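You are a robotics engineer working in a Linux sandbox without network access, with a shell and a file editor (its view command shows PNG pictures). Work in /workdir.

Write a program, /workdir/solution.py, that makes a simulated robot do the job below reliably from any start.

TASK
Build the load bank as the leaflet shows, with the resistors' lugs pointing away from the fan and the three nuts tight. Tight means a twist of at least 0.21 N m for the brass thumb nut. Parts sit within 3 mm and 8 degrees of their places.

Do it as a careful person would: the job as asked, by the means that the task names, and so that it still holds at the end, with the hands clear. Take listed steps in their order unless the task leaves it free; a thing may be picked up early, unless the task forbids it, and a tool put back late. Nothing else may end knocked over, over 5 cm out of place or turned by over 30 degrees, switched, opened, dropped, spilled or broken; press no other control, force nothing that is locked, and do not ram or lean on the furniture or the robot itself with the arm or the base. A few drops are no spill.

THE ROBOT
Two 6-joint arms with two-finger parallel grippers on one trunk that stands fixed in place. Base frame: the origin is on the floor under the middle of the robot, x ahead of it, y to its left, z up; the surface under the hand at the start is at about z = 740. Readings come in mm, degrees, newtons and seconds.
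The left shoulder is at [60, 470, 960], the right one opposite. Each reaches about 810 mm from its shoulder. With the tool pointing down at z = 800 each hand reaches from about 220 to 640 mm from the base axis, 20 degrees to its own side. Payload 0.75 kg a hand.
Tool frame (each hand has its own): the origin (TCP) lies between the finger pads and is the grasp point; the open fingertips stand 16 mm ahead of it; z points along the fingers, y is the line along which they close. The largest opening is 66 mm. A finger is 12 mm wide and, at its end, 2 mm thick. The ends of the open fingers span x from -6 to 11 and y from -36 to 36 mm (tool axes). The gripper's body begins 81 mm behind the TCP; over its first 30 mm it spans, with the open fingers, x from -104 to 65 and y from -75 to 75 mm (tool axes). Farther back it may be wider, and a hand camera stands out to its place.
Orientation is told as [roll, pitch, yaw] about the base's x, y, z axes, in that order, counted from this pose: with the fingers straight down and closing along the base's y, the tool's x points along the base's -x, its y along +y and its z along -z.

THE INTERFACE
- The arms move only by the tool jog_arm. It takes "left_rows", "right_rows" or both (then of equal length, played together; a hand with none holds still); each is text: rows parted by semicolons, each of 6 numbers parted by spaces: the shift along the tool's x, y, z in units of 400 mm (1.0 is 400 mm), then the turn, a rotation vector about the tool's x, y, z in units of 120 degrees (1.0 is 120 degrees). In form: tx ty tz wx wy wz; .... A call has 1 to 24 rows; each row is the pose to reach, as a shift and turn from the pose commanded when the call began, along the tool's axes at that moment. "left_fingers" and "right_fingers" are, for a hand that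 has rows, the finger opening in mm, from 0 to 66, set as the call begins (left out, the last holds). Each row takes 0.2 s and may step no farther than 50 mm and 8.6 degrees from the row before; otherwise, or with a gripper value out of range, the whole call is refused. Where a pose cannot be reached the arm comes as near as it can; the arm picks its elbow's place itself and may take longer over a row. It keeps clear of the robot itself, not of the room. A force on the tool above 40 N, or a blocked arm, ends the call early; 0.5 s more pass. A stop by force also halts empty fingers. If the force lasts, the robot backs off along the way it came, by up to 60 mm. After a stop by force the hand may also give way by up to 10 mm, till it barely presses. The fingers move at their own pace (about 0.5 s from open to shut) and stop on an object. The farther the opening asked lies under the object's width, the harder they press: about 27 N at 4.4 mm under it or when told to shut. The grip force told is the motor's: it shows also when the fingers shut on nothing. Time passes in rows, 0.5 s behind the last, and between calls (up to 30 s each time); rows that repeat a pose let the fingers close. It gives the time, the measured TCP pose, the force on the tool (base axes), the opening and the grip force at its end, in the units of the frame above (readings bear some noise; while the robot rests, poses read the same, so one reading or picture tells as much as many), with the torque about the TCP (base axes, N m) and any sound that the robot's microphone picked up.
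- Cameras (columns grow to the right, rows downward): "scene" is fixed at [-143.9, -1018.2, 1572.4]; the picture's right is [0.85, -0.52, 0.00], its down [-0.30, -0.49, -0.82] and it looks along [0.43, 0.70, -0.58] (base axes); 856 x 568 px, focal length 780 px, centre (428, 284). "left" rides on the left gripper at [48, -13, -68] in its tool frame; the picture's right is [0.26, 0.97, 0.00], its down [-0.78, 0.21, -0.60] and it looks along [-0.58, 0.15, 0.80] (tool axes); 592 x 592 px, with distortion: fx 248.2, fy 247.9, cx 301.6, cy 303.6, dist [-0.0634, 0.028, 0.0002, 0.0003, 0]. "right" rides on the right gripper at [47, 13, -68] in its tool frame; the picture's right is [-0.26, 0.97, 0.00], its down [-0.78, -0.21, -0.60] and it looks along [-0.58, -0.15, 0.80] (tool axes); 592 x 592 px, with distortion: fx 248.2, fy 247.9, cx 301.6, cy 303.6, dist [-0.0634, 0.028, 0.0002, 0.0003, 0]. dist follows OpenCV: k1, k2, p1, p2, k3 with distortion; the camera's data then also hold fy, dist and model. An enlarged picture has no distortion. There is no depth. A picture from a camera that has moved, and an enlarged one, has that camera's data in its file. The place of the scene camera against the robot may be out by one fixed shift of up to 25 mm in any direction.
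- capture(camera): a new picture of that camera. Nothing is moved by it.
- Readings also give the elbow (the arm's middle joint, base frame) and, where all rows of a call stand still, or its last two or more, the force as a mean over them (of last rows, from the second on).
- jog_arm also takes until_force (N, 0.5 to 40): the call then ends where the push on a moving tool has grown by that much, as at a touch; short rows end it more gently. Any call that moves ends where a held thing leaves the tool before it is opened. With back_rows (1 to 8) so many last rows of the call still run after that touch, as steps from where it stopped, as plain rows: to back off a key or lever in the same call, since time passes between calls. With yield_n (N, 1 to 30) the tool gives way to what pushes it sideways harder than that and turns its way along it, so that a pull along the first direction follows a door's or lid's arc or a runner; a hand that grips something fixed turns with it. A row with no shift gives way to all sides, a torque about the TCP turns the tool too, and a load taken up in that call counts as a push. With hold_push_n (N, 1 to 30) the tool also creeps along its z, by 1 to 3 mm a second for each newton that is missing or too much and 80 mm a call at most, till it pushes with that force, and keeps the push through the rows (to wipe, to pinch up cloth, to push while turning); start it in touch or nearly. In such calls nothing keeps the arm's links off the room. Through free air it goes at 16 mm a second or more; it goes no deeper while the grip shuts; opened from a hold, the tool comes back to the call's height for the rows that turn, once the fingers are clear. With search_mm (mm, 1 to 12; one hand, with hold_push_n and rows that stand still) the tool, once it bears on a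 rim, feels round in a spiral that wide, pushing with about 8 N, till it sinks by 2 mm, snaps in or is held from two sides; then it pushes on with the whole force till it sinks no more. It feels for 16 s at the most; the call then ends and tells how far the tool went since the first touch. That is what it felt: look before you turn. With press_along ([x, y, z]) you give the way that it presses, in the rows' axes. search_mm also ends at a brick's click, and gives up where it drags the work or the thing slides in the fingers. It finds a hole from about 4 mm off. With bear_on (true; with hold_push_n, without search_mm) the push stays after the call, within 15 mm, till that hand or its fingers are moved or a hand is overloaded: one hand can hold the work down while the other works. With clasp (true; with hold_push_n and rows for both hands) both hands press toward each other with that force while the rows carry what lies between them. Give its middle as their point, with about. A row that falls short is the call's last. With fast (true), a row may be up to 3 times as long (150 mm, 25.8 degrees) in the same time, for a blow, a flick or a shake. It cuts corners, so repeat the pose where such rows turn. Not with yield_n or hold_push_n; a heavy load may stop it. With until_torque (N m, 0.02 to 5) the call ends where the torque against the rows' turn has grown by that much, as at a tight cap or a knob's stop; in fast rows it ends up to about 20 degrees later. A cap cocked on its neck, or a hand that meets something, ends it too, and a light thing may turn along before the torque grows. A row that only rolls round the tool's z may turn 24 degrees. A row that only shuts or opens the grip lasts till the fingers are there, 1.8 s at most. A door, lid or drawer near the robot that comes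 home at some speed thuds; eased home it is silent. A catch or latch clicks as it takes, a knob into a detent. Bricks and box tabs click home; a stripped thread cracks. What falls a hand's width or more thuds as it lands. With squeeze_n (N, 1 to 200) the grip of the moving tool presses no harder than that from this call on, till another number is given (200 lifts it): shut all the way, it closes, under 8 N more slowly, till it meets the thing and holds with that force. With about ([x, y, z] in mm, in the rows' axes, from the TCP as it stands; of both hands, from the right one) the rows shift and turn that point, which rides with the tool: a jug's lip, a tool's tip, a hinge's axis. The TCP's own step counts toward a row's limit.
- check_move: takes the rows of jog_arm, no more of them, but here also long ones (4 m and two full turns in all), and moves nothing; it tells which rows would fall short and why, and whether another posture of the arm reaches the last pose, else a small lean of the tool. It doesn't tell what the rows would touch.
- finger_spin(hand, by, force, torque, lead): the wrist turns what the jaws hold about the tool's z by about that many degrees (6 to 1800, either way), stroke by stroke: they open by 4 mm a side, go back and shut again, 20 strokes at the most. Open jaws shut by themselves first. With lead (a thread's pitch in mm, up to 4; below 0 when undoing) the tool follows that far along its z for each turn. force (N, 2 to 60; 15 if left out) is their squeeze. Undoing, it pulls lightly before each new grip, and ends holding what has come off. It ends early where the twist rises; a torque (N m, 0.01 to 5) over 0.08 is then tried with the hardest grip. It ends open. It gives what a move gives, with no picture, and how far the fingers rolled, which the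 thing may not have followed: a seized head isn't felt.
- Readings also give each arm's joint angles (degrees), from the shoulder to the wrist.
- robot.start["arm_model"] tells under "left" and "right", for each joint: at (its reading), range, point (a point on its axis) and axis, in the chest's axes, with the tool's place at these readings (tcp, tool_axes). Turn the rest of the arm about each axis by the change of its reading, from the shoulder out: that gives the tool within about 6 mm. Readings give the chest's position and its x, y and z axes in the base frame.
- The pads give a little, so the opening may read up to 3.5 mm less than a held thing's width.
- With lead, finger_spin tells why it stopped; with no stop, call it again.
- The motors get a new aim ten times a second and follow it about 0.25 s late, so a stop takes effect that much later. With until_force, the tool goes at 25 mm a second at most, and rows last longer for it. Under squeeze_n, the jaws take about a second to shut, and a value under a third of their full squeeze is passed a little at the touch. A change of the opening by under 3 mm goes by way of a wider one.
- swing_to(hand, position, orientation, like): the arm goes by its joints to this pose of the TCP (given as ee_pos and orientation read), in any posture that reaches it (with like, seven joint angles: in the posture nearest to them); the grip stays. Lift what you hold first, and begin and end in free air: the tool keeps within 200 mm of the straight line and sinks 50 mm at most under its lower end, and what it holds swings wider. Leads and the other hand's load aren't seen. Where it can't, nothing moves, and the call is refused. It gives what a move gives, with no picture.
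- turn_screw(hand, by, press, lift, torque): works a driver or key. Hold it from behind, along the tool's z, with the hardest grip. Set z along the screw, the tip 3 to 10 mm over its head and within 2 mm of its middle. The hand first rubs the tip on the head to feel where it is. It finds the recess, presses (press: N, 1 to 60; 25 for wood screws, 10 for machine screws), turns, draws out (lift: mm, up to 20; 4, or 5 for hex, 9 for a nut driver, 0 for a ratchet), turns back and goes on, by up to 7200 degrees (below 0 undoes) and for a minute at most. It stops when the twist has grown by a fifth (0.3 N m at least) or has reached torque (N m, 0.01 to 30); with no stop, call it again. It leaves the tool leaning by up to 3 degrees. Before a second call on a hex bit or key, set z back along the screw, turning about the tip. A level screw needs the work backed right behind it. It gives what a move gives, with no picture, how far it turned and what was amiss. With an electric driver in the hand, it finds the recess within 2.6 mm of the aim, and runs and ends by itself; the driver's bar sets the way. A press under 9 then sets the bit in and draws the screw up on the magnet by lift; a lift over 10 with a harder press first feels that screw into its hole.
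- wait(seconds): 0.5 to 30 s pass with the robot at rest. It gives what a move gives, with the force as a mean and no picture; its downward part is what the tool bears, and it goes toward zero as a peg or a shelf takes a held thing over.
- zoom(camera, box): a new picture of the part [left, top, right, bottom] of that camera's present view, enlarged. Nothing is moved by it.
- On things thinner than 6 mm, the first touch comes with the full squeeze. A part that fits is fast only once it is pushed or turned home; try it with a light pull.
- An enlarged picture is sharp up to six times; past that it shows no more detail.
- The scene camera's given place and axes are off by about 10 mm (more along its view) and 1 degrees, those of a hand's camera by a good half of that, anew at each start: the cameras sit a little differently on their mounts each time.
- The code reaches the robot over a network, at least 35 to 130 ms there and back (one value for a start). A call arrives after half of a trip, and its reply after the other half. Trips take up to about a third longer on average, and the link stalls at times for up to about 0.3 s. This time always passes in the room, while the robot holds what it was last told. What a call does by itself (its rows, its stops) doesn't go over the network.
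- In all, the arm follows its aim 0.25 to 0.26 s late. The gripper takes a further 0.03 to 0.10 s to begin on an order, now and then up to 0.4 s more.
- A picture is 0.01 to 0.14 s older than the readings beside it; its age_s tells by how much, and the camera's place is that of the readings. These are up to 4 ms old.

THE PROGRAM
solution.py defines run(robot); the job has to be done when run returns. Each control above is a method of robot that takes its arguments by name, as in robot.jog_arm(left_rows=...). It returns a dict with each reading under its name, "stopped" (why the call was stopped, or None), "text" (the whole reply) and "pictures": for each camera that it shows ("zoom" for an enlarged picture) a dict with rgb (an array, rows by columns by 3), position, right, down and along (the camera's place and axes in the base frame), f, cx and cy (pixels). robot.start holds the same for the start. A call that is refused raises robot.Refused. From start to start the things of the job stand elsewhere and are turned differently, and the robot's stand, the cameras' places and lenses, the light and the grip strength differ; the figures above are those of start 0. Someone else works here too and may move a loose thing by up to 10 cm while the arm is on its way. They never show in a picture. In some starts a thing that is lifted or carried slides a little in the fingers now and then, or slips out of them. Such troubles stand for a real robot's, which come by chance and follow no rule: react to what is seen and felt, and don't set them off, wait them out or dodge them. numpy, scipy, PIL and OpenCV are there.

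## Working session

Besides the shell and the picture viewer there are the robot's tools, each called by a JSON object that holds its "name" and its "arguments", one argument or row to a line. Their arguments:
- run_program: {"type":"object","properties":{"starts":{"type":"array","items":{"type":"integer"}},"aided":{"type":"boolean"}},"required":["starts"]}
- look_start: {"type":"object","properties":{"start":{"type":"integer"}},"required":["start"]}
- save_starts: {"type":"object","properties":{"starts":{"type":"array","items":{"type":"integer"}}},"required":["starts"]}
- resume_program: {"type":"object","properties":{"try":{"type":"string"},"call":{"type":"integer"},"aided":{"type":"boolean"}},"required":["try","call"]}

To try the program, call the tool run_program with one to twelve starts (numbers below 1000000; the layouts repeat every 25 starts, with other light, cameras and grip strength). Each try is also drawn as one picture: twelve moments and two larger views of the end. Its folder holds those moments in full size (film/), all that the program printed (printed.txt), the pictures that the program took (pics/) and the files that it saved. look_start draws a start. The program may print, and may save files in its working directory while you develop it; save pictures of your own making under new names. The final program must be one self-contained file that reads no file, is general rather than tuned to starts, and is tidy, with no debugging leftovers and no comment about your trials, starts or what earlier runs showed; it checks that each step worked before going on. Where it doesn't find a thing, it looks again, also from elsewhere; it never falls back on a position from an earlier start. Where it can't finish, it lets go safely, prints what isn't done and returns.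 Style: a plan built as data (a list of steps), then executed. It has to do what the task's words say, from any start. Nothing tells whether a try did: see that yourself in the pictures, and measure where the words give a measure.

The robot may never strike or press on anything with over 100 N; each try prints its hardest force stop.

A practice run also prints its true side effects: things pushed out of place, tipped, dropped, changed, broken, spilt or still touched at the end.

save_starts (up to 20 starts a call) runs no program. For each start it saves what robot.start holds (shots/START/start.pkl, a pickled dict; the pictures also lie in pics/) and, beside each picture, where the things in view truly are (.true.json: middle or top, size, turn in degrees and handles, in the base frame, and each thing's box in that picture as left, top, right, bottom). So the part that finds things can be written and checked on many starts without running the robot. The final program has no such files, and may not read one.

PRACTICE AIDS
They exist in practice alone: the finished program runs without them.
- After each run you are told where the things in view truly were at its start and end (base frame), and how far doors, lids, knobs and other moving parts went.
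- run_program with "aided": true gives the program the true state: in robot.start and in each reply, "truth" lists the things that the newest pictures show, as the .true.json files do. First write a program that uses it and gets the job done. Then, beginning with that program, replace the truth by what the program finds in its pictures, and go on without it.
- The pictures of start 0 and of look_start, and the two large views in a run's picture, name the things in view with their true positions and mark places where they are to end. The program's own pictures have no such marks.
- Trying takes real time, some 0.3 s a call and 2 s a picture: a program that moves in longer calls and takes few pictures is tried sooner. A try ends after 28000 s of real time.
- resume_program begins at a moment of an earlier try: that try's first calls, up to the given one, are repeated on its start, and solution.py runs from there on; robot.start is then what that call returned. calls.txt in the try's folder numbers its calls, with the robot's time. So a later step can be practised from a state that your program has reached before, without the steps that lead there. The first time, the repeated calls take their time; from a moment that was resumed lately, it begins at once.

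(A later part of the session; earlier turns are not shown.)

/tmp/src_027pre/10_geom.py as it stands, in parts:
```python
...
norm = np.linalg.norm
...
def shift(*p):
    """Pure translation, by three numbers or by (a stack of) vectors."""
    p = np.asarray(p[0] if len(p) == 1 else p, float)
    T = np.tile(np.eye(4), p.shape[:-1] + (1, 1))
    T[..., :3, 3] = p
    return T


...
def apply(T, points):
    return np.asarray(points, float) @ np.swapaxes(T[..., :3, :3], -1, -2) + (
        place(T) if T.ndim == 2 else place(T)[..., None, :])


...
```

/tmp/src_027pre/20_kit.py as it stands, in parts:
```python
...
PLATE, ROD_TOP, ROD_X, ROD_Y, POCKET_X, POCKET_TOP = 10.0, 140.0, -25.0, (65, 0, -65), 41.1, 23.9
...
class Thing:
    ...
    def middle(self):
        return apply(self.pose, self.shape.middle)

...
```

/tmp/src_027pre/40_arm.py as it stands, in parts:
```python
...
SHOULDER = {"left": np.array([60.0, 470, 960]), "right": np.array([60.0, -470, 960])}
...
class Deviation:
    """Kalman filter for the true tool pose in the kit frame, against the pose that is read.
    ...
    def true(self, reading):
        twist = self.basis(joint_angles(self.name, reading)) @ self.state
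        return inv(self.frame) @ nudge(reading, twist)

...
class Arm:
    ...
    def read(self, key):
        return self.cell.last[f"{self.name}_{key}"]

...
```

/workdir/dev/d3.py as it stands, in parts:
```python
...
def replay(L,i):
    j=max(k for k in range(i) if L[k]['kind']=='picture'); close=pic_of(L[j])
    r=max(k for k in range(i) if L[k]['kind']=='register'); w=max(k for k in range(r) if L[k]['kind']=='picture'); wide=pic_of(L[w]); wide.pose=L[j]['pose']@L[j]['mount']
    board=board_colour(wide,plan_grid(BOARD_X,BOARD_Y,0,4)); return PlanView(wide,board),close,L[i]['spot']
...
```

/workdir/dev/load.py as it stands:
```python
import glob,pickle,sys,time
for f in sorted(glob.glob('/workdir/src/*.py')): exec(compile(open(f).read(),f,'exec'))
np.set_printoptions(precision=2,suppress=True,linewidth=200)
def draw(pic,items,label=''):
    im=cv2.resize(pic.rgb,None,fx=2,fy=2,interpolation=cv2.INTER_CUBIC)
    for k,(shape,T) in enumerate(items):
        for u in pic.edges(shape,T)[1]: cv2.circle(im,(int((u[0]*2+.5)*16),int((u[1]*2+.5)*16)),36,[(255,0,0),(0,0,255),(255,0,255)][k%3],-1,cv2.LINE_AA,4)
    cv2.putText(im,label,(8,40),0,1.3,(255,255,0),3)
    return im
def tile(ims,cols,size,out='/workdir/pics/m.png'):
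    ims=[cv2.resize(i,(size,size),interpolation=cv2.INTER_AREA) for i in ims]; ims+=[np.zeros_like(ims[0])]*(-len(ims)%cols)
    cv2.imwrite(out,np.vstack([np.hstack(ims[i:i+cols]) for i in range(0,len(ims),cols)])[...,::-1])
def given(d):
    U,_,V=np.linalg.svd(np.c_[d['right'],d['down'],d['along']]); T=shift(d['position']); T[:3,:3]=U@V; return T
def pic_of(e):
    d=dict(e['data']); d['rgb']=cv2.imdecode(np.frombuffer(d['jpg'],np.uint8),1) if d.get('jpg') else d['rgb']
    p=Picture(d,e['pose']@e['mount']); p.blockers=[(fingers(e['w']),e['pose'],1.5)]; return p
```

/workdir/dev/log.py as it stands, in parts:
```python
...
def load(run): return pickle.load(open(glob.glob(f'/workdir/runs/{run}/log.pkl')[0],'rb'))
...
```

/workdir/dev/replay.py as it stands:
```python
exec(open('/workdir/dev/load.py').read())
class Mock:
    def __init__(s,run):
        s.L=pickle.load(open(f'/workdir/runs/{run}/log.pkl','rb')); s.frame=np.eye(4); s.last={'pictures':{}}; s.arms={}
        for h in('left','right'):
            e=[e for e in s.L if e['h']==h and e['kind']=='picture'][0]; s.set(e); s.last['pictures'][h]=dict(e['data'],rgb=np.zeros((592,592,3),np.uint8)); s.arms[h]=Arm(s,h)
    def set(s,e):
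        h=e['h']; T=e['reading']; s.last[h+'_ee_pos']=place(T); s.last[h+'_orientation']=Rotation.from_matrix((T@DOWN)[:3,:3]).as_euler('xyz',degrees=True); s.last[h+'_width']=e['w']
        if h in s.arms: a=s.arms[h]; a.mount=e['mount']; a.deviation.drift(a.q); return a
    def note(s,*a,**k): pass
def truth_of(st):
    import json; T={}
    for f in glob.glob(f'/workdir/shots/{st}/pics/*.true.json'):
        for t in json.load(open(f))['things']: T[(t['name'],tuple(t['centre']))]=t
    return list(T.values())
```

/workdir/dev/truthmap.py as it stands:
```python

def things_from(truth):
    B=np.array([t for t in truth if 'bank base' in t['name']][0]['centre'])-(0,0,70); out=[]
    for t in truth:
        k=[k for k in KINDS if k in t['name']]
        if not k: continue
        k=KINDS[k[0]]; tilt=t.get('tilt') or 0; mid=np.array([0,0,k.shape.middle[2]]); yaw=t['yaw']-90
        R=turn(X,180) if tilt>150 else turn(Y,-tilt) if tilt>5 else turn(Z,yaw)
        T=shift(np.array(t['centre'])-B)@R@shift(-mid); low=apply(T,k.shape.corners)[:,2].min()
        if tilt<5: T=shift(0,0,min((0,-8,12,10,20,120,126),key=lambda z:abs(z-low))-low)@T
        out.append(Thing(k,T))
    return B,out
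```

```bash
cd /workdir && cat src/40_arm.py
```

```text
# ======================================================================================
# The arms. Their joints are soft and stick, and their readings are some millimetres and
# degrees off; both are learnt as the work goes on.
# ======================================================================================

SHOULDER = {"left": np.array([60.0, 470, 960]), "right": np.array([60.0, -470, 960])}
UPPER_ARM, FOREARM, HAND = np.array([60.0, 0, 300]), 300.0, 199.7
JOINT_LOW = np.array([-170, -98, 22, -130, 9, -170])
JOINT_HIGH = np.array([170, 68, 160, 130, 122, 170])
EASY = np.array([10, 8, 12, 10, 16, 25])
STRETCHED = 46.0  # with the elbow straighter than this the arm is unsteady, and its friction reads as a bump


def links(name, q):
    """The frames of the six joints and of the tool, in the robot's base frame."""
    q = np.moveaxis(np.asarray(q, float), -1, 0)
    steps = [shift(SHOULDER[name]) @ turn(Z, q[0]), turn(Y, q[1]),
             shift(UPPER_ARM) @ turn(Y, q[2] - 90), shift(FOREARM * X) @ turn(X, q[3]),
             turn(Y, q[4]), turn(X, q[5]), shift(HAND * X) @ turn(Y, 90)]
    return list(itertools.accumulate(steps, np.matmul))


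def jacobian(name, q):
    """The tool's twist for one degree of each joint."""
    *frames, tool = links(name, q)
    axes = np.stack([F[..., :3, k] for F, k in zip(frames, (2, 1, 1, 0, 1, 0))], -1)
    levers = np.stack([place(tool) - place(F) for F in frames], -1)
    return np.concatenate([np.radians(np.cross(axes, levers, axis=-2)), axes], -2)


def joint_angles(name, T):
    """Inverse kinematics, with the elbow up. Past its reach the arm is told as straight."""
    wrist = place(T) - HAND * T[..., :3, 2] - SHOULDER[name]
    span, upper = norm(wrist, axis=-1), norm(UPPER_ARM)
    crank = np.degrees(np.arctan2(UPPER_ARM[0], UPPER_ARM[2]))
    raised = np.clip((upper ** 2 + span ** 2 - FOREARM ** 2) / (2 * upper * span), -1, 1)
    bent = np.clip((span ** 2 - upper ** 2 - FOREARM ** 2) / (2 * upper * FOREARM), -1, 1)
    waist = heading(wrist)
    shoulder = angle_between(wrist, Z) - np.degrees(np.arccos(raised)) - crank
    elbow = np.degrees(np.arccos(bent)) + crank
    w, p = np.radians(waist), np.radians(shoulder + elbow - 90)
    across = np.stack([-np.sin(w), np.cos(w), 0 * w], -1)
    along = np.stack([np.cos(w) * np.cos(p), np.sin(w) * np.cos(p), -np.sin(p)], -1)
    x, y, z = (T[..., :3, k] for k in range(3))
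    wrist = [np.arctan2(dot(across, z), dot(np.cross(across, along), z)),
             np.arccos(np.clip(dot(along, z), -1, 1)), np.arctan2(dot(along, y), -dot(along, x))]
    return np.stack([waist, shoulder, elbow, *np.degrees(wrist)], -1)


def strain(q):
    """How awkward a posture is: nought well inside the joints' ranges, infinite outside."""
    room = np.minimum(q - JOINT_LOW, JOINT_HIGH - q)
    return np.where(room.min(-1) < 0, np.inf, (np.maximum(1 - room / EASY, 0) ** 2).sum(-1)
                    + np.square(q[..., 3] / 110) + 0.45 * np.square(np.maximum(STRETCHED + 14 - q[..., 2], 0) / 14))


def camera_pose(data):
    u, _, v = np.linalg.svd(np.c_[data["right"], data["down"], data["along"]])
    T = shift(data["position"])
    T[:3, :3] = u @ v
    return T


class Deviation:
    """Kalman filter for the true tool pose in the kit frame, against the pose that is read.
    Its state: a twist of the kit's frame, six joint offsets, four sags, a twist of the tool,
    and a rest that drifts as the arm moves."""

    PRIOR = np.r_[[30, 30, 4, 0.2, 0.2, 4], [1.5, 2, 2, 2, 2, 2.5], [0.7] * 4,
                  [0.7, 0.7, 0.7, 0.3, 0.3, 0.3], [0.8, 0.8, 0.8, 0.2, 0.2, 0.2]]

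    def __init__(self, name, frame):
        self.name, self.frame, self.q = name, frame, np.zeros(6)
        self.state, self.covariance = np.zeros(len(self.PRIOR)), np.diag(self.PRIOR ** 2)

    def basis(self, q):
        """The tool's twist (robot axes) for a unit of each state."""
        J, tool = jacobian(self.name, q), links(self.name, q)[-1]
        sags = J[..., 1:5] * J[..., 2:3, 1:5] / (8, 5, 3, 3)
        return np.concatenate([carried(place(tool) - place(self.frame)), J, sags, both(tool),
                               np.broadcast_to(np.eye(6), J.shape)], -1)

    def true(self, reading):
        twist = self.basis(joint_angles(self.name, reading)) @ self.state
        return inv(self.frame) @ nudge(reading, twist)

    def joints(self, T):
        """The joint readings at which the tool truly is at T."""
        goal = self.frame @ T
        q = joint_angles(self.name, goal)
        for _ in range(3):
            q = joint_angles(self.name, nudge(goal, -self.basis(q) @ self.state))
        return q

    def drift(self, q):
        kept = np.exp(-norm((q - self.q) * (1, 1, 1, 0.5, 0.5, 0.2)) / 40)
        scale = np.r_[np.ones(len(self.state) - 6), np.full(6, kept)]
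        self.state, self.q = self.state * scale, q
        self.covariance = (self.covariance * np.outer(scale, scale)
                           + np.diag((1 - scale ** 2) * self.PRIOR ** 2))

    def effect(self):
        """How the kit seems to shift in the hand's camera for a unit of each state."""
        lever = place(self.frame) - place(links(self.name, self.q)[-1])
        return -both(self.frame).T @ carried(lever) @ self.basis(self.q)

    def update(self, fit):
        H = self.effect()
        self.covariance = inv(inv(self.covariance) + H.T @ fit.info @ H)
        pull = fit.info @ difference(fit.pose, np.eye(4)) + fit.pull
        self.state = self.state + self.covariance @ H.T @ pull
        self.frame, self.state[:6] = nudge(self.frame, -self.state[:6]), 0


class Stopped(Exception):
    """A move was cut short, as by a bump."""


class Slipped(Stopped):
    """What the hand held has left it."""


class Arm:
    """One arm with its hand and camera. Poses given to it and by it are true tool poses in the
    kit frame; `command` and `reading` alone are in the robot's own terms."""

    STILL = np.array([0.02, 0.03, 0.03, 0.06, 0.06, 0.1])
    SCATTER = np.array([0.09, 0.12, 0.25, 0.12, 0.15, 0.15])

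    def __init__(self, cell, name):
        self.cell, self.name = cell, name
        self.side = 1 if name == "left" else -1
        self.camera_y = -14 * self.side
        self.deviation = Deviation(name, np.eye(4))
        self.command = None
        self.mount = inv(self.reading) @ camera_pose(cell.last["pictures"][name])
        self.lens = Picture(cell.last["pictures"][name], self.mount)
        self.way = np.zeros(6)
        self.held = self.in_hand = self.held_width = self.board = None

    # ---- readings

    def read(self, key):
        return self.cell.last[f"{self.name}_{key}"]

    @property
    def reading(self):
        T = shift(self.read("ee_pos"))
        T[:3, :3] = Rotation.from_euler("xyz", self.read("orientation"), degrees=True).as_matrix()
        return T @ DOWN

    @property
    def q(self):
        return joint_angles(self.name, self.reading)

    @property
    def width(self):
        return self.read("width")

    @property
    def pose(self):
        return self.deviation.true(self.reading)

    @property
    def shoulder(self):
        return apply(inv(self.deviation.frame), SHOULDER[self.name])

    @property
    def twist(self):
        """The torque against a clockwise roll, with the roll joint's friction in it."""
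        return -np.dot(self.read("wrist_torque"), self.reading[:3, 2])

    def joints(self, T):
        return self.deviation.joints(T)

    # ---- motion

    def friction(self, q):
        """Middle and half width of the band by which each joint's command leads its reading."""
        lever = np.abs(jacobian(self.name, q)[2])
        return (np.array([0, -0.163 * lever[1], -0.07 * lever[2], 0, -0.03 * lever[4], 0]),
                np.array([0.15, 0.46 + 0.083 * lever[1], 0.36, 0.23, 0.27, 0.2]))

    def jog(self, commands, fingers=None):
        """Plays command poses, one a row."""
        rows = []
        for T in commands:
            before = rows[-1] if rows else self.commanded()
            step = difference(T, before)
            n = int(max(norm(step[:3]) / 48, norm(step[3:]) / 8.3)) + 1
            rows += list(between(before, T, np.arange(1, n + 1) / n))
        options = {} if fingers is None else {f"{self.name}_fingers": float(np.clip(fingers, 0, OPEN))}
        size = -(-len(rows) // -(-len(rows) // 24))
        for i in range(0, len(rows), size):
            part = inv(self.command) @ np.array(rows[i:i + size])
            numbers = np.c_[place(part) / 400, rotvec(part) / 120]
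            text = "; ".join(" ".join(f"{x:.6f}" for x in row) for row in numbers)
            self.arrive(rows[i:i + size][-1], self.cell.call("jog_arm", **{f"{self.name}_rows": text}, **options))

    def ask_swing(self, q):
        """Asks for a move straight by the joints. Gives the reply, or None if it is refused."""
        T = links(self.name, q)[-1]
        angles = Rotation.from_matrix((T @ DOWN)[:3, :3]).as_euler("xyz", degrees=True)
        mirror = -self.side  # the left arm reads its turning joints the other way round
        like = self.read("joint angles") + np.insert((q - self.q) * (mirror, 1, 1, mirror, 1, mirror), 2, 0)
        try:
            return self.cell.call("swing_to", hand=self.name, position=place(T).tolist(),
                                  orientation=angles.tolist(), like=like.tolist())
        except self.cell.robot.Refused:
            return None

    def swing(self, q):
        """Gives the joints new commands. That is steadier than rows, which shake a little."""
        reply = self.ask_swing(q)
        if reply is None:
            self.jog([links(self.name, q)[-1]])
        else:
            self.arrive(links(self.name, q)[-1], reply)

    def arrive(self, command, reply):
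        """Takes note of how a move ended."""
        self.deviation.drift(self.q)
        self.command = command
        if reply["stopped"]:
            for arm in self.cell.arms:
                arm.command = None
        if self.held is not None and self.width < self.held_width - 9:
            raise Slipped(f"the {self.held.kind.name} slipped out of the fingers")
        if reply["stopped"]:
            raise Stopped(reply["stopped"])

    def commanded(self):
        """The pose that the arm was last told. A stop changes it, so then it is told anew."""
        if self.command is None:
            q = self.q + self.friction(self.q)[0]
            reply = self.ask_swing(q)
            self.command = self.reading if reply is None or reply["stopped"] else links(self.name, q)[-1]
            self.way = np.zeros(6)
        return self.command

    def roll(self, angle):
        """Turns the hand clockwise by its last joint alone."""
        self.swing(joint_angles(self.name, self.commanded()) + angle * np.eye(6)[5])

    def follow(self, path, fingers=None):
        """Takes the joints along a path, leading each by its friction."""
        self.commanded()
        commands, before = [], self.q
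        for q in path:
            self.way = np.clip(self.way + (q - before) / self.STILL / 2, -1, 1)
            middle, half = self.friction(q)
            commands.append(links(self.name, q + middle + half * self.way)[-1])
            before = q
        self.jog(commands, fingers)
        self.cell.note("follow", self, goal=path[-1], way=self.way.copy())

    def lengths(self, path):
        """How long each stretch of a joint path is, with turns counted like millimetres."""
        steps = np.diff(path, axis=0)
        twists = np.einsum("nij,nj->ni", jacobian(self.name, path[:-1] + steps / 2), steps)
        return np.max([norm(twists[:, :3], axis=1), 4.2 * norm(twists[:, 3:], axis=1),
                       6 * np.abs(steps[:, :3]).max(1)], 0) + 1e-6

    def spaced(self, corners, step, ease=False):
        """Points along a joint path, about a step (mm) apart."""
        gone = np.r_[0, np.cumsum(self.lengths(corners))]
        n = int(gone[-1] / step) + 1
        marks = gone[-1] * (eased(n) if ease else np.linspace(0, 1, n + 1))
        return np.stack([np.interp(marks, gone, joint) for joint in corners.T], 1)

    def sweep(self, q):
        """Goes to the joint angles on the straight way between them."""
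        self.follow(self.spaced(np.array([self.q, q]), 32, ease=True))

    def line(self, T, step=10.0):
        """Takes the tool straight to T, by up to step (mm) a row."""
        twist = difference(T, self.pose)
        n = int(max(norm(twist[:3]), 3 * norm(twist[3:])) / step) + 1
        self.follow(self.joints(between(self.pose, T, eased(n))))

    def settle(self, T, slack, point=GRIP, tries=6):
        """Trims the tool onto T until a point that it carries is within the slack (a twist, in
        kit axes). Each trim is left to the joints that are likely to do it best."""
        extra = np.zeros(6)
        for attempt in range(tries + 1):
            q, pose = self.q, self.pose
            scale = carried(pose[:3, :3] @ point) / np.array(slack)[:, None]
            error = scale @ difference(T, pose)
            if np.abs(error).max() < 1 or attempt == tries:
                break
            J = scale @ both(self.deviation.frame).T @ jacobian(self.name, q)
            options = []
            for used in itertools.product((0, 1), repeat=6):
                A = J * used
                step = np.linalg.solve(A.T @ A + 1e-3 * np.eye(6), A.T @ error)
                options.append((norm(error - A @ step) ** 2 + norm(A * self.SCATTER) ** 2 + 9 * (sum(used) == 0),
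                                tuple(step)))
            step = np.array(min(options)[1])
            self.trim(step, extra)
            stuck = (self.q - q) * np.sign(step) < 0.3 * np.abs(step)
            extra = np.where(stuck, extra + 0.07, 0)
        return np.abs(error).max()

    def trim(self, step=np.zeros(6), extra=0.0):
        """Moves some joints by a little, while the others rest in the middle of their band."""
        q = self.q
        middle, half = self.friction(q)
        self.way = np.sign(step)
        self.swing(q + middle + self.way * (half + extra) + step)
        self.cell.note("trim", self, before=q, step=step, extra=extra)

    def plunge(self, depth):
        """A short way down by the one or two joints that do it most nearly straight."""
        J = both(self.deviation.frame).T @ jacobian(self.name, self.q)
        weights = np.array([1, 1, 1, 0.5, 0.5, 0.5])
        options = []
        for used in ([1], [1, 4], [1, 2], [1, 2, 4]):
            step = np.zeros(6)
            step[used] = np.linalg.lstsq(J[:, used] * weights[:, None], -depth * np.eye(6)[2], rcond=None)[0]
            miss = (J @ step * weights)[[0, 1, 3, 4]]
            options.append((norm(miss) ** 2 + norm((J * self.SCATTER)[:2, used]) ** 2, tuple(step)))
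        before = self.pose
        self.trim(np.array(min(options)[1]))
        self.cell.note("plunge", self, moved=difference(self.pose, before))

    def stir(self, radius):
        """Circles the fingertips by the waist and wrist, while the other joints keep pressing."""
        q, used = joint_angles(self.name, self.commanded()), [0, 3, 4]
        J = jacobian(self.name, q)[:2, used] / self.SCATTER[used]
        angles = np.radians(np.arange(0, 360, 45))
        steps = np.zeros((len(angles), 6))
        steps[:, used] = radius * np.c_[np.cos(angles), np.sin(angles)] @ np.linalg.pinv(J).T / self.SCATTER[used]
        reach = np.abs(steps).max(0) + 1e-9
        steps *= 1 + self.friction(q)[1] / reach * (reach > 0.08)
        self.jog(list(links(self.name, np.r_[q + steps, [q]])[-1]))
        self.cell.note("stir", self, steps=steps)

    def fingers(self, width, rows=2):
        self.jog([self.commanded()] * rows, fingers=width)

    # ---- pictures

    def picture(self, box=None):
        if box is None:
            data = self.cell.call("capture", camera=self.name)["pictures"][self.name]
        else:
            data = self.cell.call("zoom", camera=self.name, box=[int(b) for b in box])["pictures"]["zoom"]
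        self.cell.note("picture", self, data=data)
        return self.aimed(Picture(data, self.mount))

    def close_up(self, points, margin):
        """An enlarged picture that holds the points and a margin (mm), or None if it cannot."""
        self.lens.pose = self.pose @ self.mount
        u = self.lens.project(points)
        rim = margin * self.lens.scale(points.mean(0))
        low, high = np.maximum(u.min(0) - rim, 0), np.minimum(u.max(0) + rim, self.lens.size - 1)
        if (high - low).min() < 12:
            return None
        half = np.clip((high - low).max() / 2, 45, self.lens.size.min() / 2 - 1)
        middle = np.clip((low + high) / 2, half, self.lens.size - 1 - half)
        return self.picture(np.r_[middle - half, middle + half])

    def aimed(self, picture, subject=None):
        """Gives the newest picture its camera's pose, and what may hide its subject."""
        pose = self.pose
        if self.held is not None:
            self.held.pose = pose @ self.in_hand
        picture.pose = pose @ self.mount
        picture.blockers = [(fingers(self.width), pose, 1.5)] + [
            (thing.shape, thing.pose, 1.5 if thing.step or thing is self.held else 4)
            for thing in self.cell.things if thing is not subject]
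        if subject is not None:
            picture.blockers.append((RODS_ALONE, UPRIGHT, 0.7))
        return picture

    def locate(self, picture, shape, starts, doubt=np.zeros(3)):
        """Fits the kit, beginning at poses (with their reaches) until one fits well. The doubt
        tells how far (x, y, turn) the kit may have moved. Gives the fit and the covariance."""
        covariance, H = self.deviation.covariance.copy(), self.deviation.effect()
        covariance[[0, 1, 5], [0, 1, 5]] += np.square(doubt)
        fit, prior = Fit(UPRIGHT), inv(H @ covariance @ H.T)
        for start, reaches in starts:
            if fit.quality < 0.82:
                other = fit_shape([(picture, shape)], start, UPRIGHT, prior, reaches + FINE)
                fit = max(fit, other, key=lambda f: f.quality)
        return fit, covariance

    def register(self, picture, shape=KIT, rough=False):
        """Learns from the kit in the picture where the tool truly is. Tells whether it could.
        Given the base alone, it allows for that having slid on the board."""
        self.deviation.drift(self.q)
        self.aimed(picture)
        starts = [(UPRIGHT, ROUGH[-1:]), (UPRIGHT, ROUGH[-4:])]
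        if rough:
            starts += [(shift(x, y, 0) @ turn(Z, yaw), ROUGH) for yaw in (0, -4, 4)
                       for y in (0, -25, 25, -50, 50) for x in (0, -25, 25)]
        fit, covariance = self.locate(picture, shape, starts, np.array([1.2, 1.2, 0.3]) * (shape is BASE))
        if shape is BASE and 0 < fit.quality < 0.66:
            starts = [(shift(x, y, 0) @ turn(Z, yaw), ROUGH[-3:])
                      for yaw in (0, -4, 4) for y in (0, -9, 9) for x in (0, -9, 9)]
            other, wider = self.locate(picture, shape, starts, (10, 10, 4))
            if other.quality > max(0.75, fit.quality + 0.2) and other.count > 35:
                fit, covariance = other, wider
        self.cell.note("register", self, quality=fit.quality, count=fit.count, fit=fit.pose)
        self.deviation.covariance = covariance
        if fit.quality < 0.62 or fit.count < (24 if fit.quality < 0.85 else 14):
            return False
        self.deviation.update(fit)
        self.aimed(picture)
        return True

    def calibrate_camera(self):
        """Finds where the camera sits against the fingers, from their outlines."""
        views = []
        for width in (18, 42, OPEN):
            self.fingers(width)
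            picture = self.picture((130, 160, 470, 500))
            picture.pose, picture.blockers = self.mount, []
            views.append((picture, fingers(self.width)))
        best = Fit(np.eye(4))
        for picture, shape in views[::-1]:
            ahead = [shift(self.mount[:3, 2] * d) for d in np.arange(-12, 12.1, 1.5)]
            for _, T in scan(picture, shape, ahead, 15, 0.7, self.mount[:3, :2].T)[:2]:
                fit = fit_shape(views, T, np.eye(4), information(6, 6, 6, 0.7, 0.7, 0.7))
                best = max(best, fit, key=lambda f: f.quality)
        if best.quality > 0.5:
            self.mount = inv(best.pose) @ self.mount
        return best.quality


def eased(n):
    """Fractions of a way that begins and ends gently, in about n steps."""
    steps = np.minimum(np.minimum(np.arange(1, n + 3), np.arange(n + 2, 0, -1)), 2.5) if n > 1 else np.ones(1)
    return np.cumsum(steps) / steps.sum()
```

```bash
cd /workdir && cat src/35_survey.py
```

```text
# ======================================================================================
# Finding things: colours in plan views tell where to look closely.
# ======================================================================================

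def step_up(x, low, high):
    return np.clip((x - low) / (high - low), 0, 1)


def plan_grid(xs, ys, z, pitch):
    x, y = np.meshgrid(np.arange(*xs, pitch), np.arange(*ys, pitch), indexing="ij")
    return np.stack([x, y, np.full(x.shape, float(z))], -1)


def visible(picture, points):
    return picture.shows(points.reshape(-1, 3), 1).reshape(points.shape[:-1])


def log_colours(picture, points):
    return np.log(sample(picture.rgb, picture.project(points)) + 4.0)


def board_colour(picture, points):
    """The logarithm of the commonest pale green that the picture shows at the points."""
    colours = log_colours(picture, points[visible(picture, points)])
    red, green, blue = colours.T
    colours = colours[(red - blue < 0.24) & (2 * green - red - blue > 0.11) & (green > 4.2)]
    return np.median(colours, 0) if len(colours) > 200 else None


def find_kit(picture):
    """The kit's rough pose: a pale green board, with a hole in it where the base stands."""
    pitch = 5.0
    grid = plan_grid((0, 1000), (-900, 900), 752, pitch)
    colour = board_colour(picture, grid)
    if colour is None:
        return None
    board = 1 - step_up(np.ptp(log_colours(picture, grid) - colour, axis=-1), 0.09, 0.18)
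    evidence = ((board - 0.5) * visible(picture, grid)).astype(np.float32)
    best = -np.inf, None
    patch = plan_grid((-300, 301), (-480, 481), 0, pitch)
    for yaw in range(-24, 25, 3):
        local = apply(turn(Z, -yaw), patch)
        local[..., 2] = 0
        edge = BOARD.hulls[0].distance(local + (0, 0, -4))
        plate = (np.abs(local[..., 0]) < 65) & (np.abs(local[..., 1]) < 105)
        kernel = np.where(plate, -2, np.where(edge < 0, 1, np.where(edge < 40, -2, 0)))
        scores = cv2.filter2D(evidence, -1, kernel.astype(np.float32), borderType=cv2.BORDER_CONSTANT)
        index = np.unravel_index(np.argmax(scores), scores.shape)
        if scores[index] > best[0]:
            best = scores[index], shift(grid[index] - 4 * Z) @ turn(Z, yaw)
    return best[1] if best[0] > 1500 else None


def floor_height(points):
    """Height of the table, board, plate or bar rest that lies under each point."""
    height = np.full(points.shape[:-1], TABLE)
    for hull in [BOARD.hulls[0], BASE.hulls[0], *PEGS.hulls[-2:]]:
        inside = np.all((points[..., :2] > hull.low[:2]) & (points[..., :2] < hull.high[:2]), -1)
        height[inside] = hull.high[2]
    return height


def grounded(shape, T, eye):
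    """The pose moved along the line of sight until the shape rests on what is under it."""
    for _ in range(3):
        points = apply(T, shape.points)
        ray = apply(T, shape.middle) - eye
        T = shift(ray * (floor_height(points) - points[:, 2]).max() / ray[2]) @ T
    return T


def spun(pose, yaws):
    return list(turn(Z, np.array(yaws, float)) @ pose)


def ways_to_lie(kind, spot):
    """The turns in which a part may lie at a spot: (shape to look for, turns, slack in tilt)."""
    if kind.name == "tie bar":
        return [(BAR, spun(UPRIGHT, range(0, 180, 6)), 1.5)]
    if kind.name == "fan":
        return [(FAN, spun(kind.rests[0], range(0, 180, 10)), 1.5), (FAN, spun(kind.rests[1], range(0, 90, 10)), 2)]
    if kind.name == "resistor":
        return [(TUBE, [UPRIGHT], 1.5), (TUBE, spun(kind.rests[1], range(0, 180, 10)), 4)]
    ways = [(kind.shape, [rest], 1.5) for rest in kind.rests[:2]]
    ways.append((kind.shape, spun(kind.rests[2], range(0, 360, 20)), 12))
    for hull in BOARD.hulls[0], BASE.hulls[0]:
        sides = hull.planes[np.abs(hull.planes[:, 2]) < 0.5]
        beyond = sides[:, :3] @ spot + sides[:, 3]
        if abs(beyond.max()) < 26:
            hinge = np.cross(Z, sides[np.argmax(beyond), :3])
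            ways += [(kind.shape, [turn(Z, yaw) @ turn(hinge, tilt) @ rest for tilt in (16, 27, 39, 52)
                                   for yaw in (0, -25, 25)], 10) for rest in kind.rests[:2]]
    return ways


class PlanView:
    """A picture laid out on the bench: where it shows neither bare ground nor a known thing."""

    PITCH, CORNER = 2.5, np.array([-229.0, -520.0])

    def __init__(self, picture, board):
        self.picture, self.board = picture, board
        self.grid = plan_grid((self.CORNER[0], 250), (self.CORNER[1], 521), 0, self.PITCH)
        self.seen = visible(picture, self.grid) & (angle_between(picture.eye - self.grid, Z) < 56)
        self.seen &= ~self.shadow(RODS_ALONE, UPRIGHT, 1)
        colours = log_colours(picture, self.grid)
        plate, board = (self.shadow(hull.corners) for hull in (BASE.hulls[0], BOARD.hulls[0]))
        pegs = self.shadow(PEGS, UPRIGHT, 1)
        self.odd = np.ones(plate.shape, np.float32)
        for ground, tolerance in ((~board, 0.15), (board & ~plate, 0.055), (plate, 0.12)):
            near = cv2.dilate(ground.astype(np.uint8), np.ones((5, 5))) > 0
            if (ground & self.seen).sum() < 150:
                self.seen &= ~near
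                continue
            off = colours - np.median(colours[ground & self.seen], 0)
            light = off.mean(-1)
            odd = np.max([step_up(np.ptp(off, axis=-1), tolerance, 2 * tolerance),
                          step_up(-light, 0.55, 0.8), step_up(light, 0.3, 0.5)], 0)
            self.odd[near] = np.minimum(self.odd, odd)[near]
            self.seen &= ~(pegs & near & (light < -0.2) & (off[..., 0] - off[..., 1] < 0.6))
        leaflet = self.grid[..., 0] > 178
        self.odd[leaflet] *= 0.7
        self.fresh = cv2.morphologyEx(self.odd * (self.seen & ~leaflet), cv2.MORPH_OPEN, np.ones((4, 4)))

    def shadow(self, shape, T=None, grow=0):
        """The cells that a shape in a pose hides, or the hull of some points."""
        mask, eye = np.zeros(self.grid.shape[:2], np.uint8), self.picture.eye
        for points in [shape] if T is None else [apply(T, hull.corners) for hull in shape.hulls]:
            ground = eye[:2] + (points - eye)[:, :2] * eye[2] / np.maximum(eye[2] - points[:, 2:], 5)
            cells = ((ground - self.CORNER) / self.PITCH).round().astype(np.int32)[:, ::-1]
            cv2.fillConvexPoly(mask, cv2.convexHull(cells), 1)
        return cv2.dilate(mask, np.ones((2 * grow + 1,) * 2)) > 0

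    def presence(self, thing):
        """How plainly something stands where the thing's top should be; None if out of view."""
        corners = thing.corners
        if thing.shape is RESISTOR and thing.pose[2, 2] > 0.9:
            corners = corners[corners[:, 2] > corners[:, 2].max() - 4]
        top = self.shadow(corners)
        seen = top & self.seen & (self.grid[..., 0] < 178)
        return self.odd[seen].mean() if seen.sum() > max(60, 0.6 * top.sum()) else None

    def cover(self, thing):
        self.seen &= ~self.shadow(thing.shape, thing.pose, 2)

    def index(self, spot):
        return tuple(((spot[:2] - self.CORNER) / self.PITCH).round().astype(int))

    def next_spot(self, centre, radius):
        """The middle of the plainest patch within a radius that is not yet accounted for."""
        patches = cv2.GaussianBlur(self.fresh * self.seen, (0, 0), 8 / self.PITCH)
        patches[norm(self.grid[..., :2] - centre[:2], axis=-1) > radius] = 0
        index = np.unravel_index(np.argmax(patches), patches.shape)
        if patches[index] < 0.33:
            return None
        self.fresh[norm(self.grid - self.grid[index], axis=-1) < 20] = 0
        return self.grid[index]

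    def lay(self, shape, T, spot):
        """Slides a turned shape about over a spot. Gives the mean evidence under it where that
        is best (below nought for bare ground), and its pose there."""
        eye, evidence = self.picture.eye, np.pad((1.6 * self.odd - 0.6) * self.seen, 100)
        T, score = shift(spot - apply(T, shape.middle)) @ T, -1
        for _ in range(1 + (shape.radius > 25)):
            T = grounded(shape, T, eye)
            cells = np.argwhere(self.shadow(apply(T, shape.corners)))
            if len(cells) < 20:
                return -1, T
            cells = cells[np.linspace(0, len(cells) - 1, min(len(cells), 170)).astype(int)]
            steps = np.clip(self.index(spot) - cells, -99, 99)
            under = cells + steps[:, None] + 100
            scores = evidence[under[..., 0], under[..., 1]].mean(1)
            score, step = scores.max(), steps[np.argmax(scores)]
            T = shift(*step * self.PITCH * (1 - apply(T, shape.middle)[2] / eye[2]), 0) @ T
        return score, grounded(shape, T, eye)

    def guesses(self, kind, spot):
        """For each way in which a kind of part fits the patch at a spot: shape, poses, slack."""
        found, eye = [], self.picture.eye
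        for shape, turns, slack in ways_to_lie(kind, spot):
            laid = sorted((self.lay(shape, T, spot) for T in turns), key=lambda option: -option[0])
            poses = [T for score, T in laid[:8 if shape.radius > 25 else 18] if score > 0.4 - 0.2 * (shape is BUSH)]
            if shape is TUBE and len(turns) == 1:  # a standing tube mirrors the board; its end shows
                poses += [grounded(shape, shift(spot + (eye - spot) * z / eye[2] - z * Z), eye) for z in (90, 60, 30)]
            if poses:
                found.append((shape, poses, slack))
        return found


def fit_resting(picture, shape, guesses, slack, reach):
    """The best fit of a shape that rests on the ground near one of the guessed poses."""
    prior = information(8, 8, 1.5 + slack / 12, slack, slack, 12)
    best = Fit(guesses[0])
    for _, T in scan(picture, shape, guesses, reach, reach / 12)[:3]:
        T = grounded(shape, T, picture.eye)
        best = max(best, fit_shape([(picture, shape)], T, T, prior, (4,) + FINE), key=lambda fit: fit.quality)
    return best


def right_way_up(picture, kind, fit, doubt=0):
    """The fit of a part; a bush or nut is turned over if that fits better by more than a doubt."""
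    if kind.name not in ("bush", "nut"):
        return fit
    middle = FLANGE / 2 if kind.name == "bush" else (HUB + NUT_HEIGHT) / 2
    same, other = (fit_shape([(picture, kind.shape)], T, T, information(2, 2, 3, 4, 4, 4))
                   for T in (fit.pose, fit.pose @ about(middle * Z, turn(X, 180))))
    return other if other.merit > same.merit + doubt else fit


def looks_like(kind, picture, T, board, known=False):
    """Whether the colours inside a fitted outline, against the board's, suit the kind. A nut
    that is known already may also look white, as it does where it mirrors a lamp."""
    points = apply(T, 0.8 * kind.shape.points + 0.2 * kind.shape.middle)
    seen = picture.shows(points)
    if seen.mean() < 0.55:
        return False
    colours = log_colours(picture, points[seen]) - board
    warmth, light = colours[:, 0] - colours[:, 2], np.median(colours.mean(1))
    if known and kind.name == "nut" and light > 0.1:
        return True
    return {"tie bar": np.median(colours[:, 0] - colours[:, 1]) > 0.7,
            "fan": light < -0.15 and np.percentile(warmth, 85) < 0.35,
            "bush": light > -0.3 and np.percentile(warmth, 70) < 0.32,
            "nut": np.percentile(warmth, 85) > (0.7 if light < 0.1 else 0.33)
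            and np.median(colours[:, 0] - colours[:, 1]) < 0.85}.get(kind.name, True)


def identify(view, picture, spot):
    """The part that a close picture shows at a spot of the plan view, or None."""
    for names in ("tie bar", "resistor", "fan"), ("bush", "nut"):
        found = []
        for kind in (KINDS[name] for name in names):
            for shape, poses, slack in view.guesses(kind, spot):
                fit = fit_resting(picture, shape, poses, slack, 18 if shape.radius > 25 else 12)
                if fit.quality > kind.plain and fit.count > 45 and looks_like(kind, picture, fit.pose, view.board):
                    found.append((fit.quality - kind.plain - 0.05 * (slack > 3), kind, fit))
        if found:
            _, kind, fit = max(found, key=lambda option: option[0])
            pose = right_way_up(picture, kind, fit).pose
            if kind.name == "resistor" and pose[2, 2] < 0.5 and np.dot(pose[:2, 2], spot[:2]) < 0:
                pose = pose @ about(kind.shape.middle * Z, turn(X, 180))  # it most likely toppled outward
            return Thing(kind, levelled(kind, grounded(kind.shape, pose, picture.eye)))
    return None


def levelled(kind, T):
    """The pose, set straight about the part's middle if it is nearly one of its rests."""
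    for rest in kind.rests:
        if angle_between(T[2, :3], rest[2, :3]) < 6:
            return about(apply(T, kind.shape.middle), swing(T[:3, :3] @ rest[2, :3], Z)) @ T
    return T


def find_lugs(picture, T):
    """A tube's pose turned about its axis to where the lugs and their brass screws show, and by
    how much that is plainer than any other turn (two for each lug that is beyond doubt)."""
    yaws, eye = np.arange(0, 360, 4.0), apply(inv(T), picture.eye)
    colours = np.log(cv2.GaussianBlur(picture.rgb, (0, 0), 0.35 * picture.scale(place(T))) + 6.0)
    yellow = (colours[..., :2].min(-1) - colours[..., 2]).astype(np.float32)
    near, far = (apply(picture.pose, points) - picture.eye for points in (
        np.r_[ring_points(1.4, 0, 8), ring_points(0.6, 0, 4)], ring_points(5, 0, 16)))
    scores = np.zeros(len(yaws))
    for z in LUG_Z:
        screws = apply(turn(Z, yaws), [(SCREW_X, side * 1.7, z) for side in (-1, 1)])
        screws = screws[np.arange(len(yaws)), np.argmin(norm(screws - eye, axis=2), 1)]
        seen = picture.shows(apply(T, screws)) & ~TUBE.hides(screws, eye, 2)
        inner, outer = (np.percentile(sample(yellow, picture.project(apply(T, screws)[:, None] + ring)), 75, 1)
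                        for ring in (near, far))
        scores += seen * (2.5 * step_up(np.minimum(inner - outer, inner - 0.2), 0.05, 0.45) - 1)
    fits = []
    for _ in range(3):
        k = np.argmax(scores)
        U = T @ turn(Z, yaws[k])
        M = both(U).T
        fit = fit_shape([(picture, LUGS)], U, U, M.T @ information(0.3, 0.3, 0.5, 0.1, 0.1, 6) @ M)
        yaw = heading((inv(T) @ fit.pose)[:3, 0])
        fits.append((scores[k] + 1.5 * (fit.quality - 0.45) * step_up(fit.count, 0, 12), T @ turn(Z, yaw)))
        scores[np.abs(wrap(yaws - yaws[k])) < 26] = -9
    (first, best), (second, _), _ = sorted(fits, key=lambda option: -option[0])
    return best, first - max(second, 0)


def tube_redness(picture, T):
    """Red against green on the side of a tube that faces the camera, and how squarely it does."""
    eye = apply(inv(T), picture.eye) - (0, 0, TUBE_HEIGHT / 2)
    turns = turn(Z, heading(eye) + np.linspace(-35, 35, 8))
    points = apply(T @ turns, [(16, 0, z) for z in range(20, 71, 5)]).reshape(-1, 3)
    seen = picture.shows(points)
    if seen.mean() < 0.5:
        return 0.0, 0.0
    colours = log_colours(picture, points[seen])
    return np.median(colours[:, 0] - colours[:, 1]), norm(unit(eye)[:2])
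```

```bash
cd /workdir && cat src/10_geom.py && cat dev/ed.py && cat dev/a19.py && for i in $(seq 0 24); do python3 - <<EOF
import json,glob
f=sorted(glob.glob('shots/$i/pics/*scene*.true.json')+glob.glob('shots/$i/*scene*.true.json'))
d=json.load(open(f[0]))
d=d if isinstance(d,list) else d.get('things',d)
for t in d:
    if t['name'].startswith('base') or 'base' in t['name']: print($i,t['name'],t.get('middle') or t.get('top'),t.get('turn'),end=' | '); break
EOF
done
```

```text
import functools
import itertools

import cv2
import numpy as np
from scipy.spatial import ConvexHull
from scipy.spatial.transform import Rotation

# ======================================================================================
# Geometry. Millimetres and degrees; a pose is a 4 x 4 matrix, and most helpers also take
# stacks of them.
# ======================================================================================

X, Y, Z = np.eye(3)
inv = np.linalg.inv
norm = np.linalg.norm


def dot(a, b):
    return np.einsum("...i,...i", a, b)


def unit(v):
    v = np.asarray(v, float)
    return v / np.maximum(norm(v, axis=-1, keepdims=True), 1e-12)


def shift(*p):
    """Pure translation, by three numbers or by (a stack of) vectors."""
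    p = np.asarray(p[0] if len(p) == 1 else p, float)
    T = np.tile(np.eye(4), p.shape[:-1] + (1, 1))
    T[..., :3, 3] = p
    return T


def turn(axis, angle=1.0):
    """Pure rotation by the rotation vector axis * angle."""
    v = np.radians(np.asarray(angle, float)[..., None] * axis)
    T = np.tile(np.eye(4), v.shape[:-1] + (1, 1))
    T[..., :3, :3] = Rotation.from_rotvec(v.reshape(-1, 3)).as_matrix().reshape(v.shape + (3,))
    return T


def up(height, T):
    return shift(0, 0, height) @ T


def about(point, R):
    """The rotation R, made about a point."""
    return shift(point) @ R @ shift(-point)


def rotvec(T):
    return np.degrees(Rotation.from_matrix(T[..., :3, :3]).as_rotvec())


def place(T):
    return T[..., :3, 3]


def apply(T, points):
    return np.asarray(points, float) @ np.swapaxes(T[..., :3, :3], -1, -2) + (
        place(T) if T.ndim == 2 else place(T)[..., None, :])


def nudge(T, twist):
    """T shifted by twist[:3] and turned about its own origin by twist[3:], in outer axes."""
    twist = np.asarray(twist, float)
    out = turn(twist[..., 3:]) @ T
    out[..., :3, 3] = place(T) + twist[..., :3]
    return out


def difference(A, B):
    """The twist that nudges B onto A."""
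    return np.r_[place(A) - place(B), rotvec(A @ inv(B))]


def between(A, B, fractions):
    """Poses on the straight way from A to B."""
    return nudge(A, np.outer(fractions, difference(B, A)))


def carried(lever):
    """Takes a twist about a point to the same motion, told about that point plus the lever."""
    M = np.tile(np.eye(6), np.shape(lever)[:-1] + (1, 1))
    M[..., :3, 3:] = np.radians(np.cross(lever[..., None, :], np.eye(3)))
    return M


def both(R):
    """The rotation of a twist."""
    M = np.zeros(R.shape[:-2] + (6, 6))
    M[..., :3, :3] = M[..., 3:, 3:] = R[..., :3, :3]
    return M


def angle_between(a, b):
    return np.degrees(np.arccos(np.clip(dot(unit(a), unit(b)), -1, 1)))


def swing(a, b):
    """The shortest rotation that takes direction a to direction b."""
    return turn(unit(np.cross(a, b)), angle_between(a, b))


def heading(v):
    return np.degrees(np.arctan2(v[..., 1], v[..., 0]))


def wrap(angle):
    return (angle + 180) % 360 - 180


class Hull:
    """A convex solid, kept as its corners and its faces' planes."""

    def __init__(self, corners):
        self.corners = np.asarray(corners, float)
        self.planes = np.unique(ConvexHull(self.corners).equations.round(5), axis=0)
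        self.low, self.high = self.corners.min(0), self.corners.max(0)

    def distance(self, points):
        """Distance of the points from the solid (a lower bound; negative inside)."""
        return (points @ self.planes[:, :3].T + self.planes[:, 3]).max(-1)

    def hides(self, points, eye, grow):
        """Whether the solid, grown a little, lies between each point and the eye."""
        a = points @ self.planes[:, :3].T + self.planes[:, 3] - grow
        b = self.planes[:, :3] @ eye + self.planes[:, 3] - grow
        t = a / np.where(np.abs(a - b) < 1e-9, 1e-9, a - b)
        enter = np.where(a > 0, np.where(b > 0, 2, t), 0).max(-1)
        leave = np.where((a <= 0) & (b > 0), t, 1).min(-1)
        return enter < leave


def box(x0, x1, y0, y1, z0, z1):
    return Hull(list(itertools.product((x0, x1), (y0, y1), (z0, z1))))


def ring_points(r, z, n, x=0.0, y=0.0):
    t = np.arange(n) * 2 * np.pi / n
    return np.c_[x + r * np.cos(t), y + r * np.sin(t), np.full(n, float(z))]


def drum(r, z0, z1, x=0.0, y=0.0, sides=16):
    return Hull(np.r_[ring_points(r, z0, sides, x, y), ring_points(r, z1, sides, x, y)])


# An edge sample is a row: point (3), tangent (3), direction of the brighter side (3, or 0).

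def line(a, b, n, bright=(0, 0, 0)):
    a, b = np.asarray(a, float), np.asarray(b, float)
    t = (np.arange(n) + 0.5) / n
    return np.c_[a + np.outer(t, b - a), np.tile(unit(b - a), (n, 1)), np.tile(bright, (n, 1))]


def rim(r, z, n, bright=0, x=0.0, y=0.0):
    """A circle about z; bright is -1 where its inside is the brighter side, 1 for the outside."""
    out = ring_points(1, 0, n)
    return np.c_[ring_points(r, z, n, x, y), np.cross(Z, out), bright * out]


def outline(x0, x1, y0, y1, z, spacing):
    c = np.array([(x0, y0, z), (x1, y0, z), (x1, y1, z), (x0, y1, z)], float)
    return np.concatenate([line(a, b, max(3, int(norm(b - a) / spacing)))
                           for a, b in zip(c, np.roll(c, -1, 0))])


def box_edges(x0, x1, y0, y1, z0, z1, spacing):
    posts = [line((x, y, z0), (x, y, z1), max(2, int((z1 - z0) / spacing)))
             for x in (x0, x1) for y in (y0, y1)]
    return np.concatenate(posts + [outline(x0, x1, y0, y1, z, spacing) for z in (z0, z1)])


def moved(T, edges):
    R = T[:3, :3].T
    return np.c_[apply(T, edges[:, :3]), edges[:, 3:6] @ R, edges[:, 6:9] @ R]


class Shape:
    """A rigid thing: convex solids, sharp edges, and tubes (x, y, r, z0, z1, samples) whose
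    outline depends on where they are seen from."""

    def __init__(self, hulls, edges=(), tubes=(), spacing=6.0):
        self.hulls, self.tubes = list(hulls), tubes
        self.sharp = np.concatenate(edges) if len(edges) else np.zeros((0, 9))
        self.corners = np.concatenate([h.corners for h in self.hulls])
        self.low, self.high = self.corners.min(0), self.corners.max(0)
        self.middle = (self.low + self.high) / 2
        self.radius = norm(self.corners - self.middle, axis=1).max()
        self.points = np.concatenate([self.skin(h, spacing) for h in self.hulls])

    @staticmethod
    def skin(hull, spacing):
        """The corners, and points spread over the surface."""
        axes = [np.linspace(a, b, int(np.ceil((b - a) / spacing)) + 1)
                for a, b in zip(hull.low, hull.high)]
        grid = np.stack(np.meshgrid(*axes), -1).reshape(-1, 3)
        depth = hull.distance(grid)
        return np.r_[hull.corners, grid[(depth < 0.01) & (depth > -0.6 * spacing)]]

    def distance(self, points):
        return np.min([h.distance(points) for h in self.hulls], axis=0)

    def hides(self, points, eye, grow):
        return np.any([h.hides(points, eye, grow) for h in self.hulls], axis=0)

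    def edges(self, eye):
        """The edge samples that show from the eye (in the shape's own frame)."""
        found = [self.sharp]
        for x, y, r, z0, z1, n in self.tubes:
            away = eye[:2] - (x, y)
            if norm(away) > 1.2 * r:
                for side in (-1, 1):
                    a = np.arctan2(away[1], away[0]) + side * np.arccos(r / norm(away))
                    px, py = x + r * np.cos(a), y + r * np.sin(a)
                    found.append(line((px, py, z0), (px, py, z1), n))
        edges = np.concatenate(found)
        points = edges[:, :3].copy()
        for end in (self.low[2], self.high[2]):  # the mouth of a bore shows with its end face
            points[np.abs(points[:, 2] - end) < 1.4, 2] = end
        return edges[~self.hides(points, eye, -0.25)]
def edit(p,*pairs):
    p='/workdir/src/'+p; s=open(p).read()
    for a,b in pairs:
        if isinstance(a,tuple):
            i=s.index(a[0]); j=s.index(a[1],i) if a[1] else len(s); s=s[:i]+b+s[j:]
        else:
            assert s.count(a)==1,(p,a,s.count(a)); s=s.replace(a,b)
    open(p,'w').write(s)
import os
exec(open('/workdir/dev/replay.py').read()); exec(open('/workdir/dev/truthmap.py').read())
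c=Mock('008_start0'); arms=[c.arms['right'],c.arms['left']]
for st in map(int,sys.argv[1:]):
    B,things=things_from(truth_of(st)); print('start',st,B,len(things))
    for a in arms: a.deviation=Deviation(a.name,shift(B))
    for step in STEPS:
        if os.environ.get("ONLY") and not step.title.startswith(os.environ["ONLY"]):
            x=[x for x in things if x.kind is step.kind and x.step is None and (step.kind.name!="bush" or (x.pose[2,2]>0)==(step.seat[2,2]>0))]
            if x: x[0].pose=step.seat; x[0].step=step
            continue
        out=''; t=time.time()
        cand=[x for x in things if x.kind is step.kind and x.step is None and (step.kind.name!='bush' or (x.pose[2,2]>0)==(step.seat[2,2]>0))]
        for n in range(4):
            legs=[l for l in(Planner(arms,things,x).plan(step.goals()) for x in cand) if l]
            if not legs: out+=' NONE'; break
            l=min(legs,key=lambda l:l.cost); cand=[l.thing]; T=l.station.pose@l.grasp; P=l.thing.pose@l.grasp
            el=[l.arm.joints(x)[2] for x in (P,up(l.thing.rise,P),T,up(l.station.rise,T))]
            out+=' | %s c%.1f lean%.0f/%.0f el%.0f,%.0f,%.0f,%.0f %s'%(l.arm.name[0],l.cost,lean_of(P),lean_of(T),*el,'drop%.0f'%(l.station.pose-step.seat)[2,3] if l.station.seat else place(l.station.pose)[:2].round())
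            l.thing.pose=l.station.pose
            if l.station.seat: l.thing.pose=step.seat; l.thing.step=step; break
        print(' ',step.title[:22].ljust(22),'%4.1fs'%(time.time()-t),out)
0 load bank base None None | 1 load bank base None None | 2 load bank base None None | 3 load bank base None None | 4 load bank base None None | 5 load bank base None None | 6 load bank base None None | 7 load bank base None None | 8 load bank base None None | 9 load bank base None None | 10 load bank base None None | 11 load bank base None None | 12 load bank base None None | 13 load bank base None None | 14 load bank base None None | 15 load bank base None None | 16 load bank base None None | 17 load bank base None None | 18 load bank base None None | 19 load bank base None None | 20 load bank base None None | 21 load bank base None None | 22 load bank base None None | 23 load bank base None None | 24 load bank base None None | 
```

```bash
cd /workdir && cat > dev/g1.py <<'EOF'
import os
exec(open('/workdir/dev/replay.py').read()); exec(open('/workdir/dev/truthmap.py').read())
c=Mock('008_start0'); arms=[c.arms['right'],c.arms['left']]
for st in range(25):
    B,things=things_from(truth_of(st))
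    for a in arms: a.deviation=Deviation(a.name,shift(B))
    p=apply(shift(B),(POCKET_X,0,0))
    d=min(norm((p-SHOULDER[h])[:2]) for h in SHOULDER)
    near=[(t.kind.name,t.middle.round().astype(int).tolist()) for t in things if -150<t.middle[0]<-60 and abs(t.middle[1])<140]
    print(st,B,round(d),near)
EOF
python3 dev/g1.py; grep -n "BOARD\|PEGS\|ROOM\|KIT\b" src/*.py | cut -c1-170
```

```text
0 [ 520. -190.  748.] 574 [('resistor', [-74, -135, 45])]
1 [520. -90. 748.] 629 [('nut', [-143, -83, 8])]
2 [520.  10. 748.] 680 [('nut', [-118, 16, 8])]
3 [470. -40. 748.] 623 []
4 [ 520. -190.  748.] 574 []
5 [ 470. -140.  748.] 559 []
6 [ 520. -140.  748.] 600 [('bush', [-128, 109, 8]), ('nut', [-130, 22, 7])]
7 [520. -90. 748.] 629 [('resistor', [-111, 80, 45]), ('resistor', [-78, 139, 45]), ('nut', [-121, -33, 8])]
8 [ 520. -190.  748.] 574 [('fan', [-142, -105, 30]), ('nut', [-98, 132, 7])]
9 [ 520. -140.  748.] 600 [('bush', [-130, 117, 8])]
10 [520.  10. 748.] 680 []
11 [470. -90. 748.] 590 [('resistor', [-124, -90, 45]), ('fan', [-123, -6, 30])]
12 [470. -90. 748.] 590 []
13 [520. -90. 748.] 629 []
14 [ 470. -140.  748.] 559 []
15 [520. -40. 748.] 660 [('resistor', [-147, -84, 45])]
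16 [470. -40. 748.] 623 [('nut', [-124, -46, 8])]
17 [ 470. -240.  748.] 506 []
18 [520.  10. 748.] 680 []
19 [520.  10. 748.] 680 []
20 [ 520. -290.  748.] 532 []
21 [520. -90. 748.] 629 [('nut', [-106, -11, 8]), ('nut', [-123, -108, 8])]
22 [520. -90. 748.] 629 [('resistor', [-137, -120, 45])]
23 [570. -40. 748.] 699 [('bush', [-108, -12, 8])]
24 [ 470. -240.  748.] 506 []
src/20_kit.py:9:BOARD_X, BOARD_Y, TABLE = (-200, 150), (-390, 390), -8.0
src/20_kit.py:48:BOARD = Shape([box(*BOARD_X, *BOARD_Y, TABLE, 0)], [outline(*BOARD_X, *BOARD_Y, 0, 14)], spacing=900)
src/20_kit.py:49:KIT = Shape(BASE.hulls + BOARD.hulls, [BASE.sharp, BOARD.sharp], BASE.tubes, spacing=900)
src/20_kit.py:50:PEGS = Shape([drum(9, 0, 13, -25, y, sides=8) for y in (200, 280, -200)]
src/20_kit.py:54:ROOM = Shape([box(-235, 900, -900, 900, -60, TABLE), BOARD.hulls[0],
src/35_survey.py:46:        edge = BOARD.hulls[0].distance(local + (0, 0, -4))
src/35_survey.py:59:    for hull in [BOARD.hulls[0], BASE.hulls[0], *PEGS.hulls[-2:]]:
src/35_survey.py:88:    for hull in BOARD.hulls[0], BASE.hulls[0]:
src/35_survey.py:109:        plate, board = (self.shadow(hull.corners) for hull in (BASE.hulls[0], BOARD.hulls[0]))
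src/35_survey.py:110:        pegs = self.shadow(PEGS, UPRIGHT, 1)
src/40_arm.py:390:    def register(self, picture, shape=KIT, rough=False):
src/50_plan.py:22:        self.solids = [(BASE, UPRIGHT), (PEGS, UPRIGHT)] + [
src/50_plan.py:35:        ground = ROOM.distance(np.r_[apply(T, hand.corners), apply(forearm, FOREARM_SHAPE.corners)])
src/50_plan.py:173:            if room > 10 and corners[:, 0].min() > BOARD_X[0] - 15:
src/70_cell.py:53:                        arm.board = board_colour(picture, plan_grid(BOARD_X, BOARD_Y, 0, 5))
src/75_watch.py:63:        board = board_colour(picture, plan_grid(BOARD_X, BOARD_Y, 0, 4))
```

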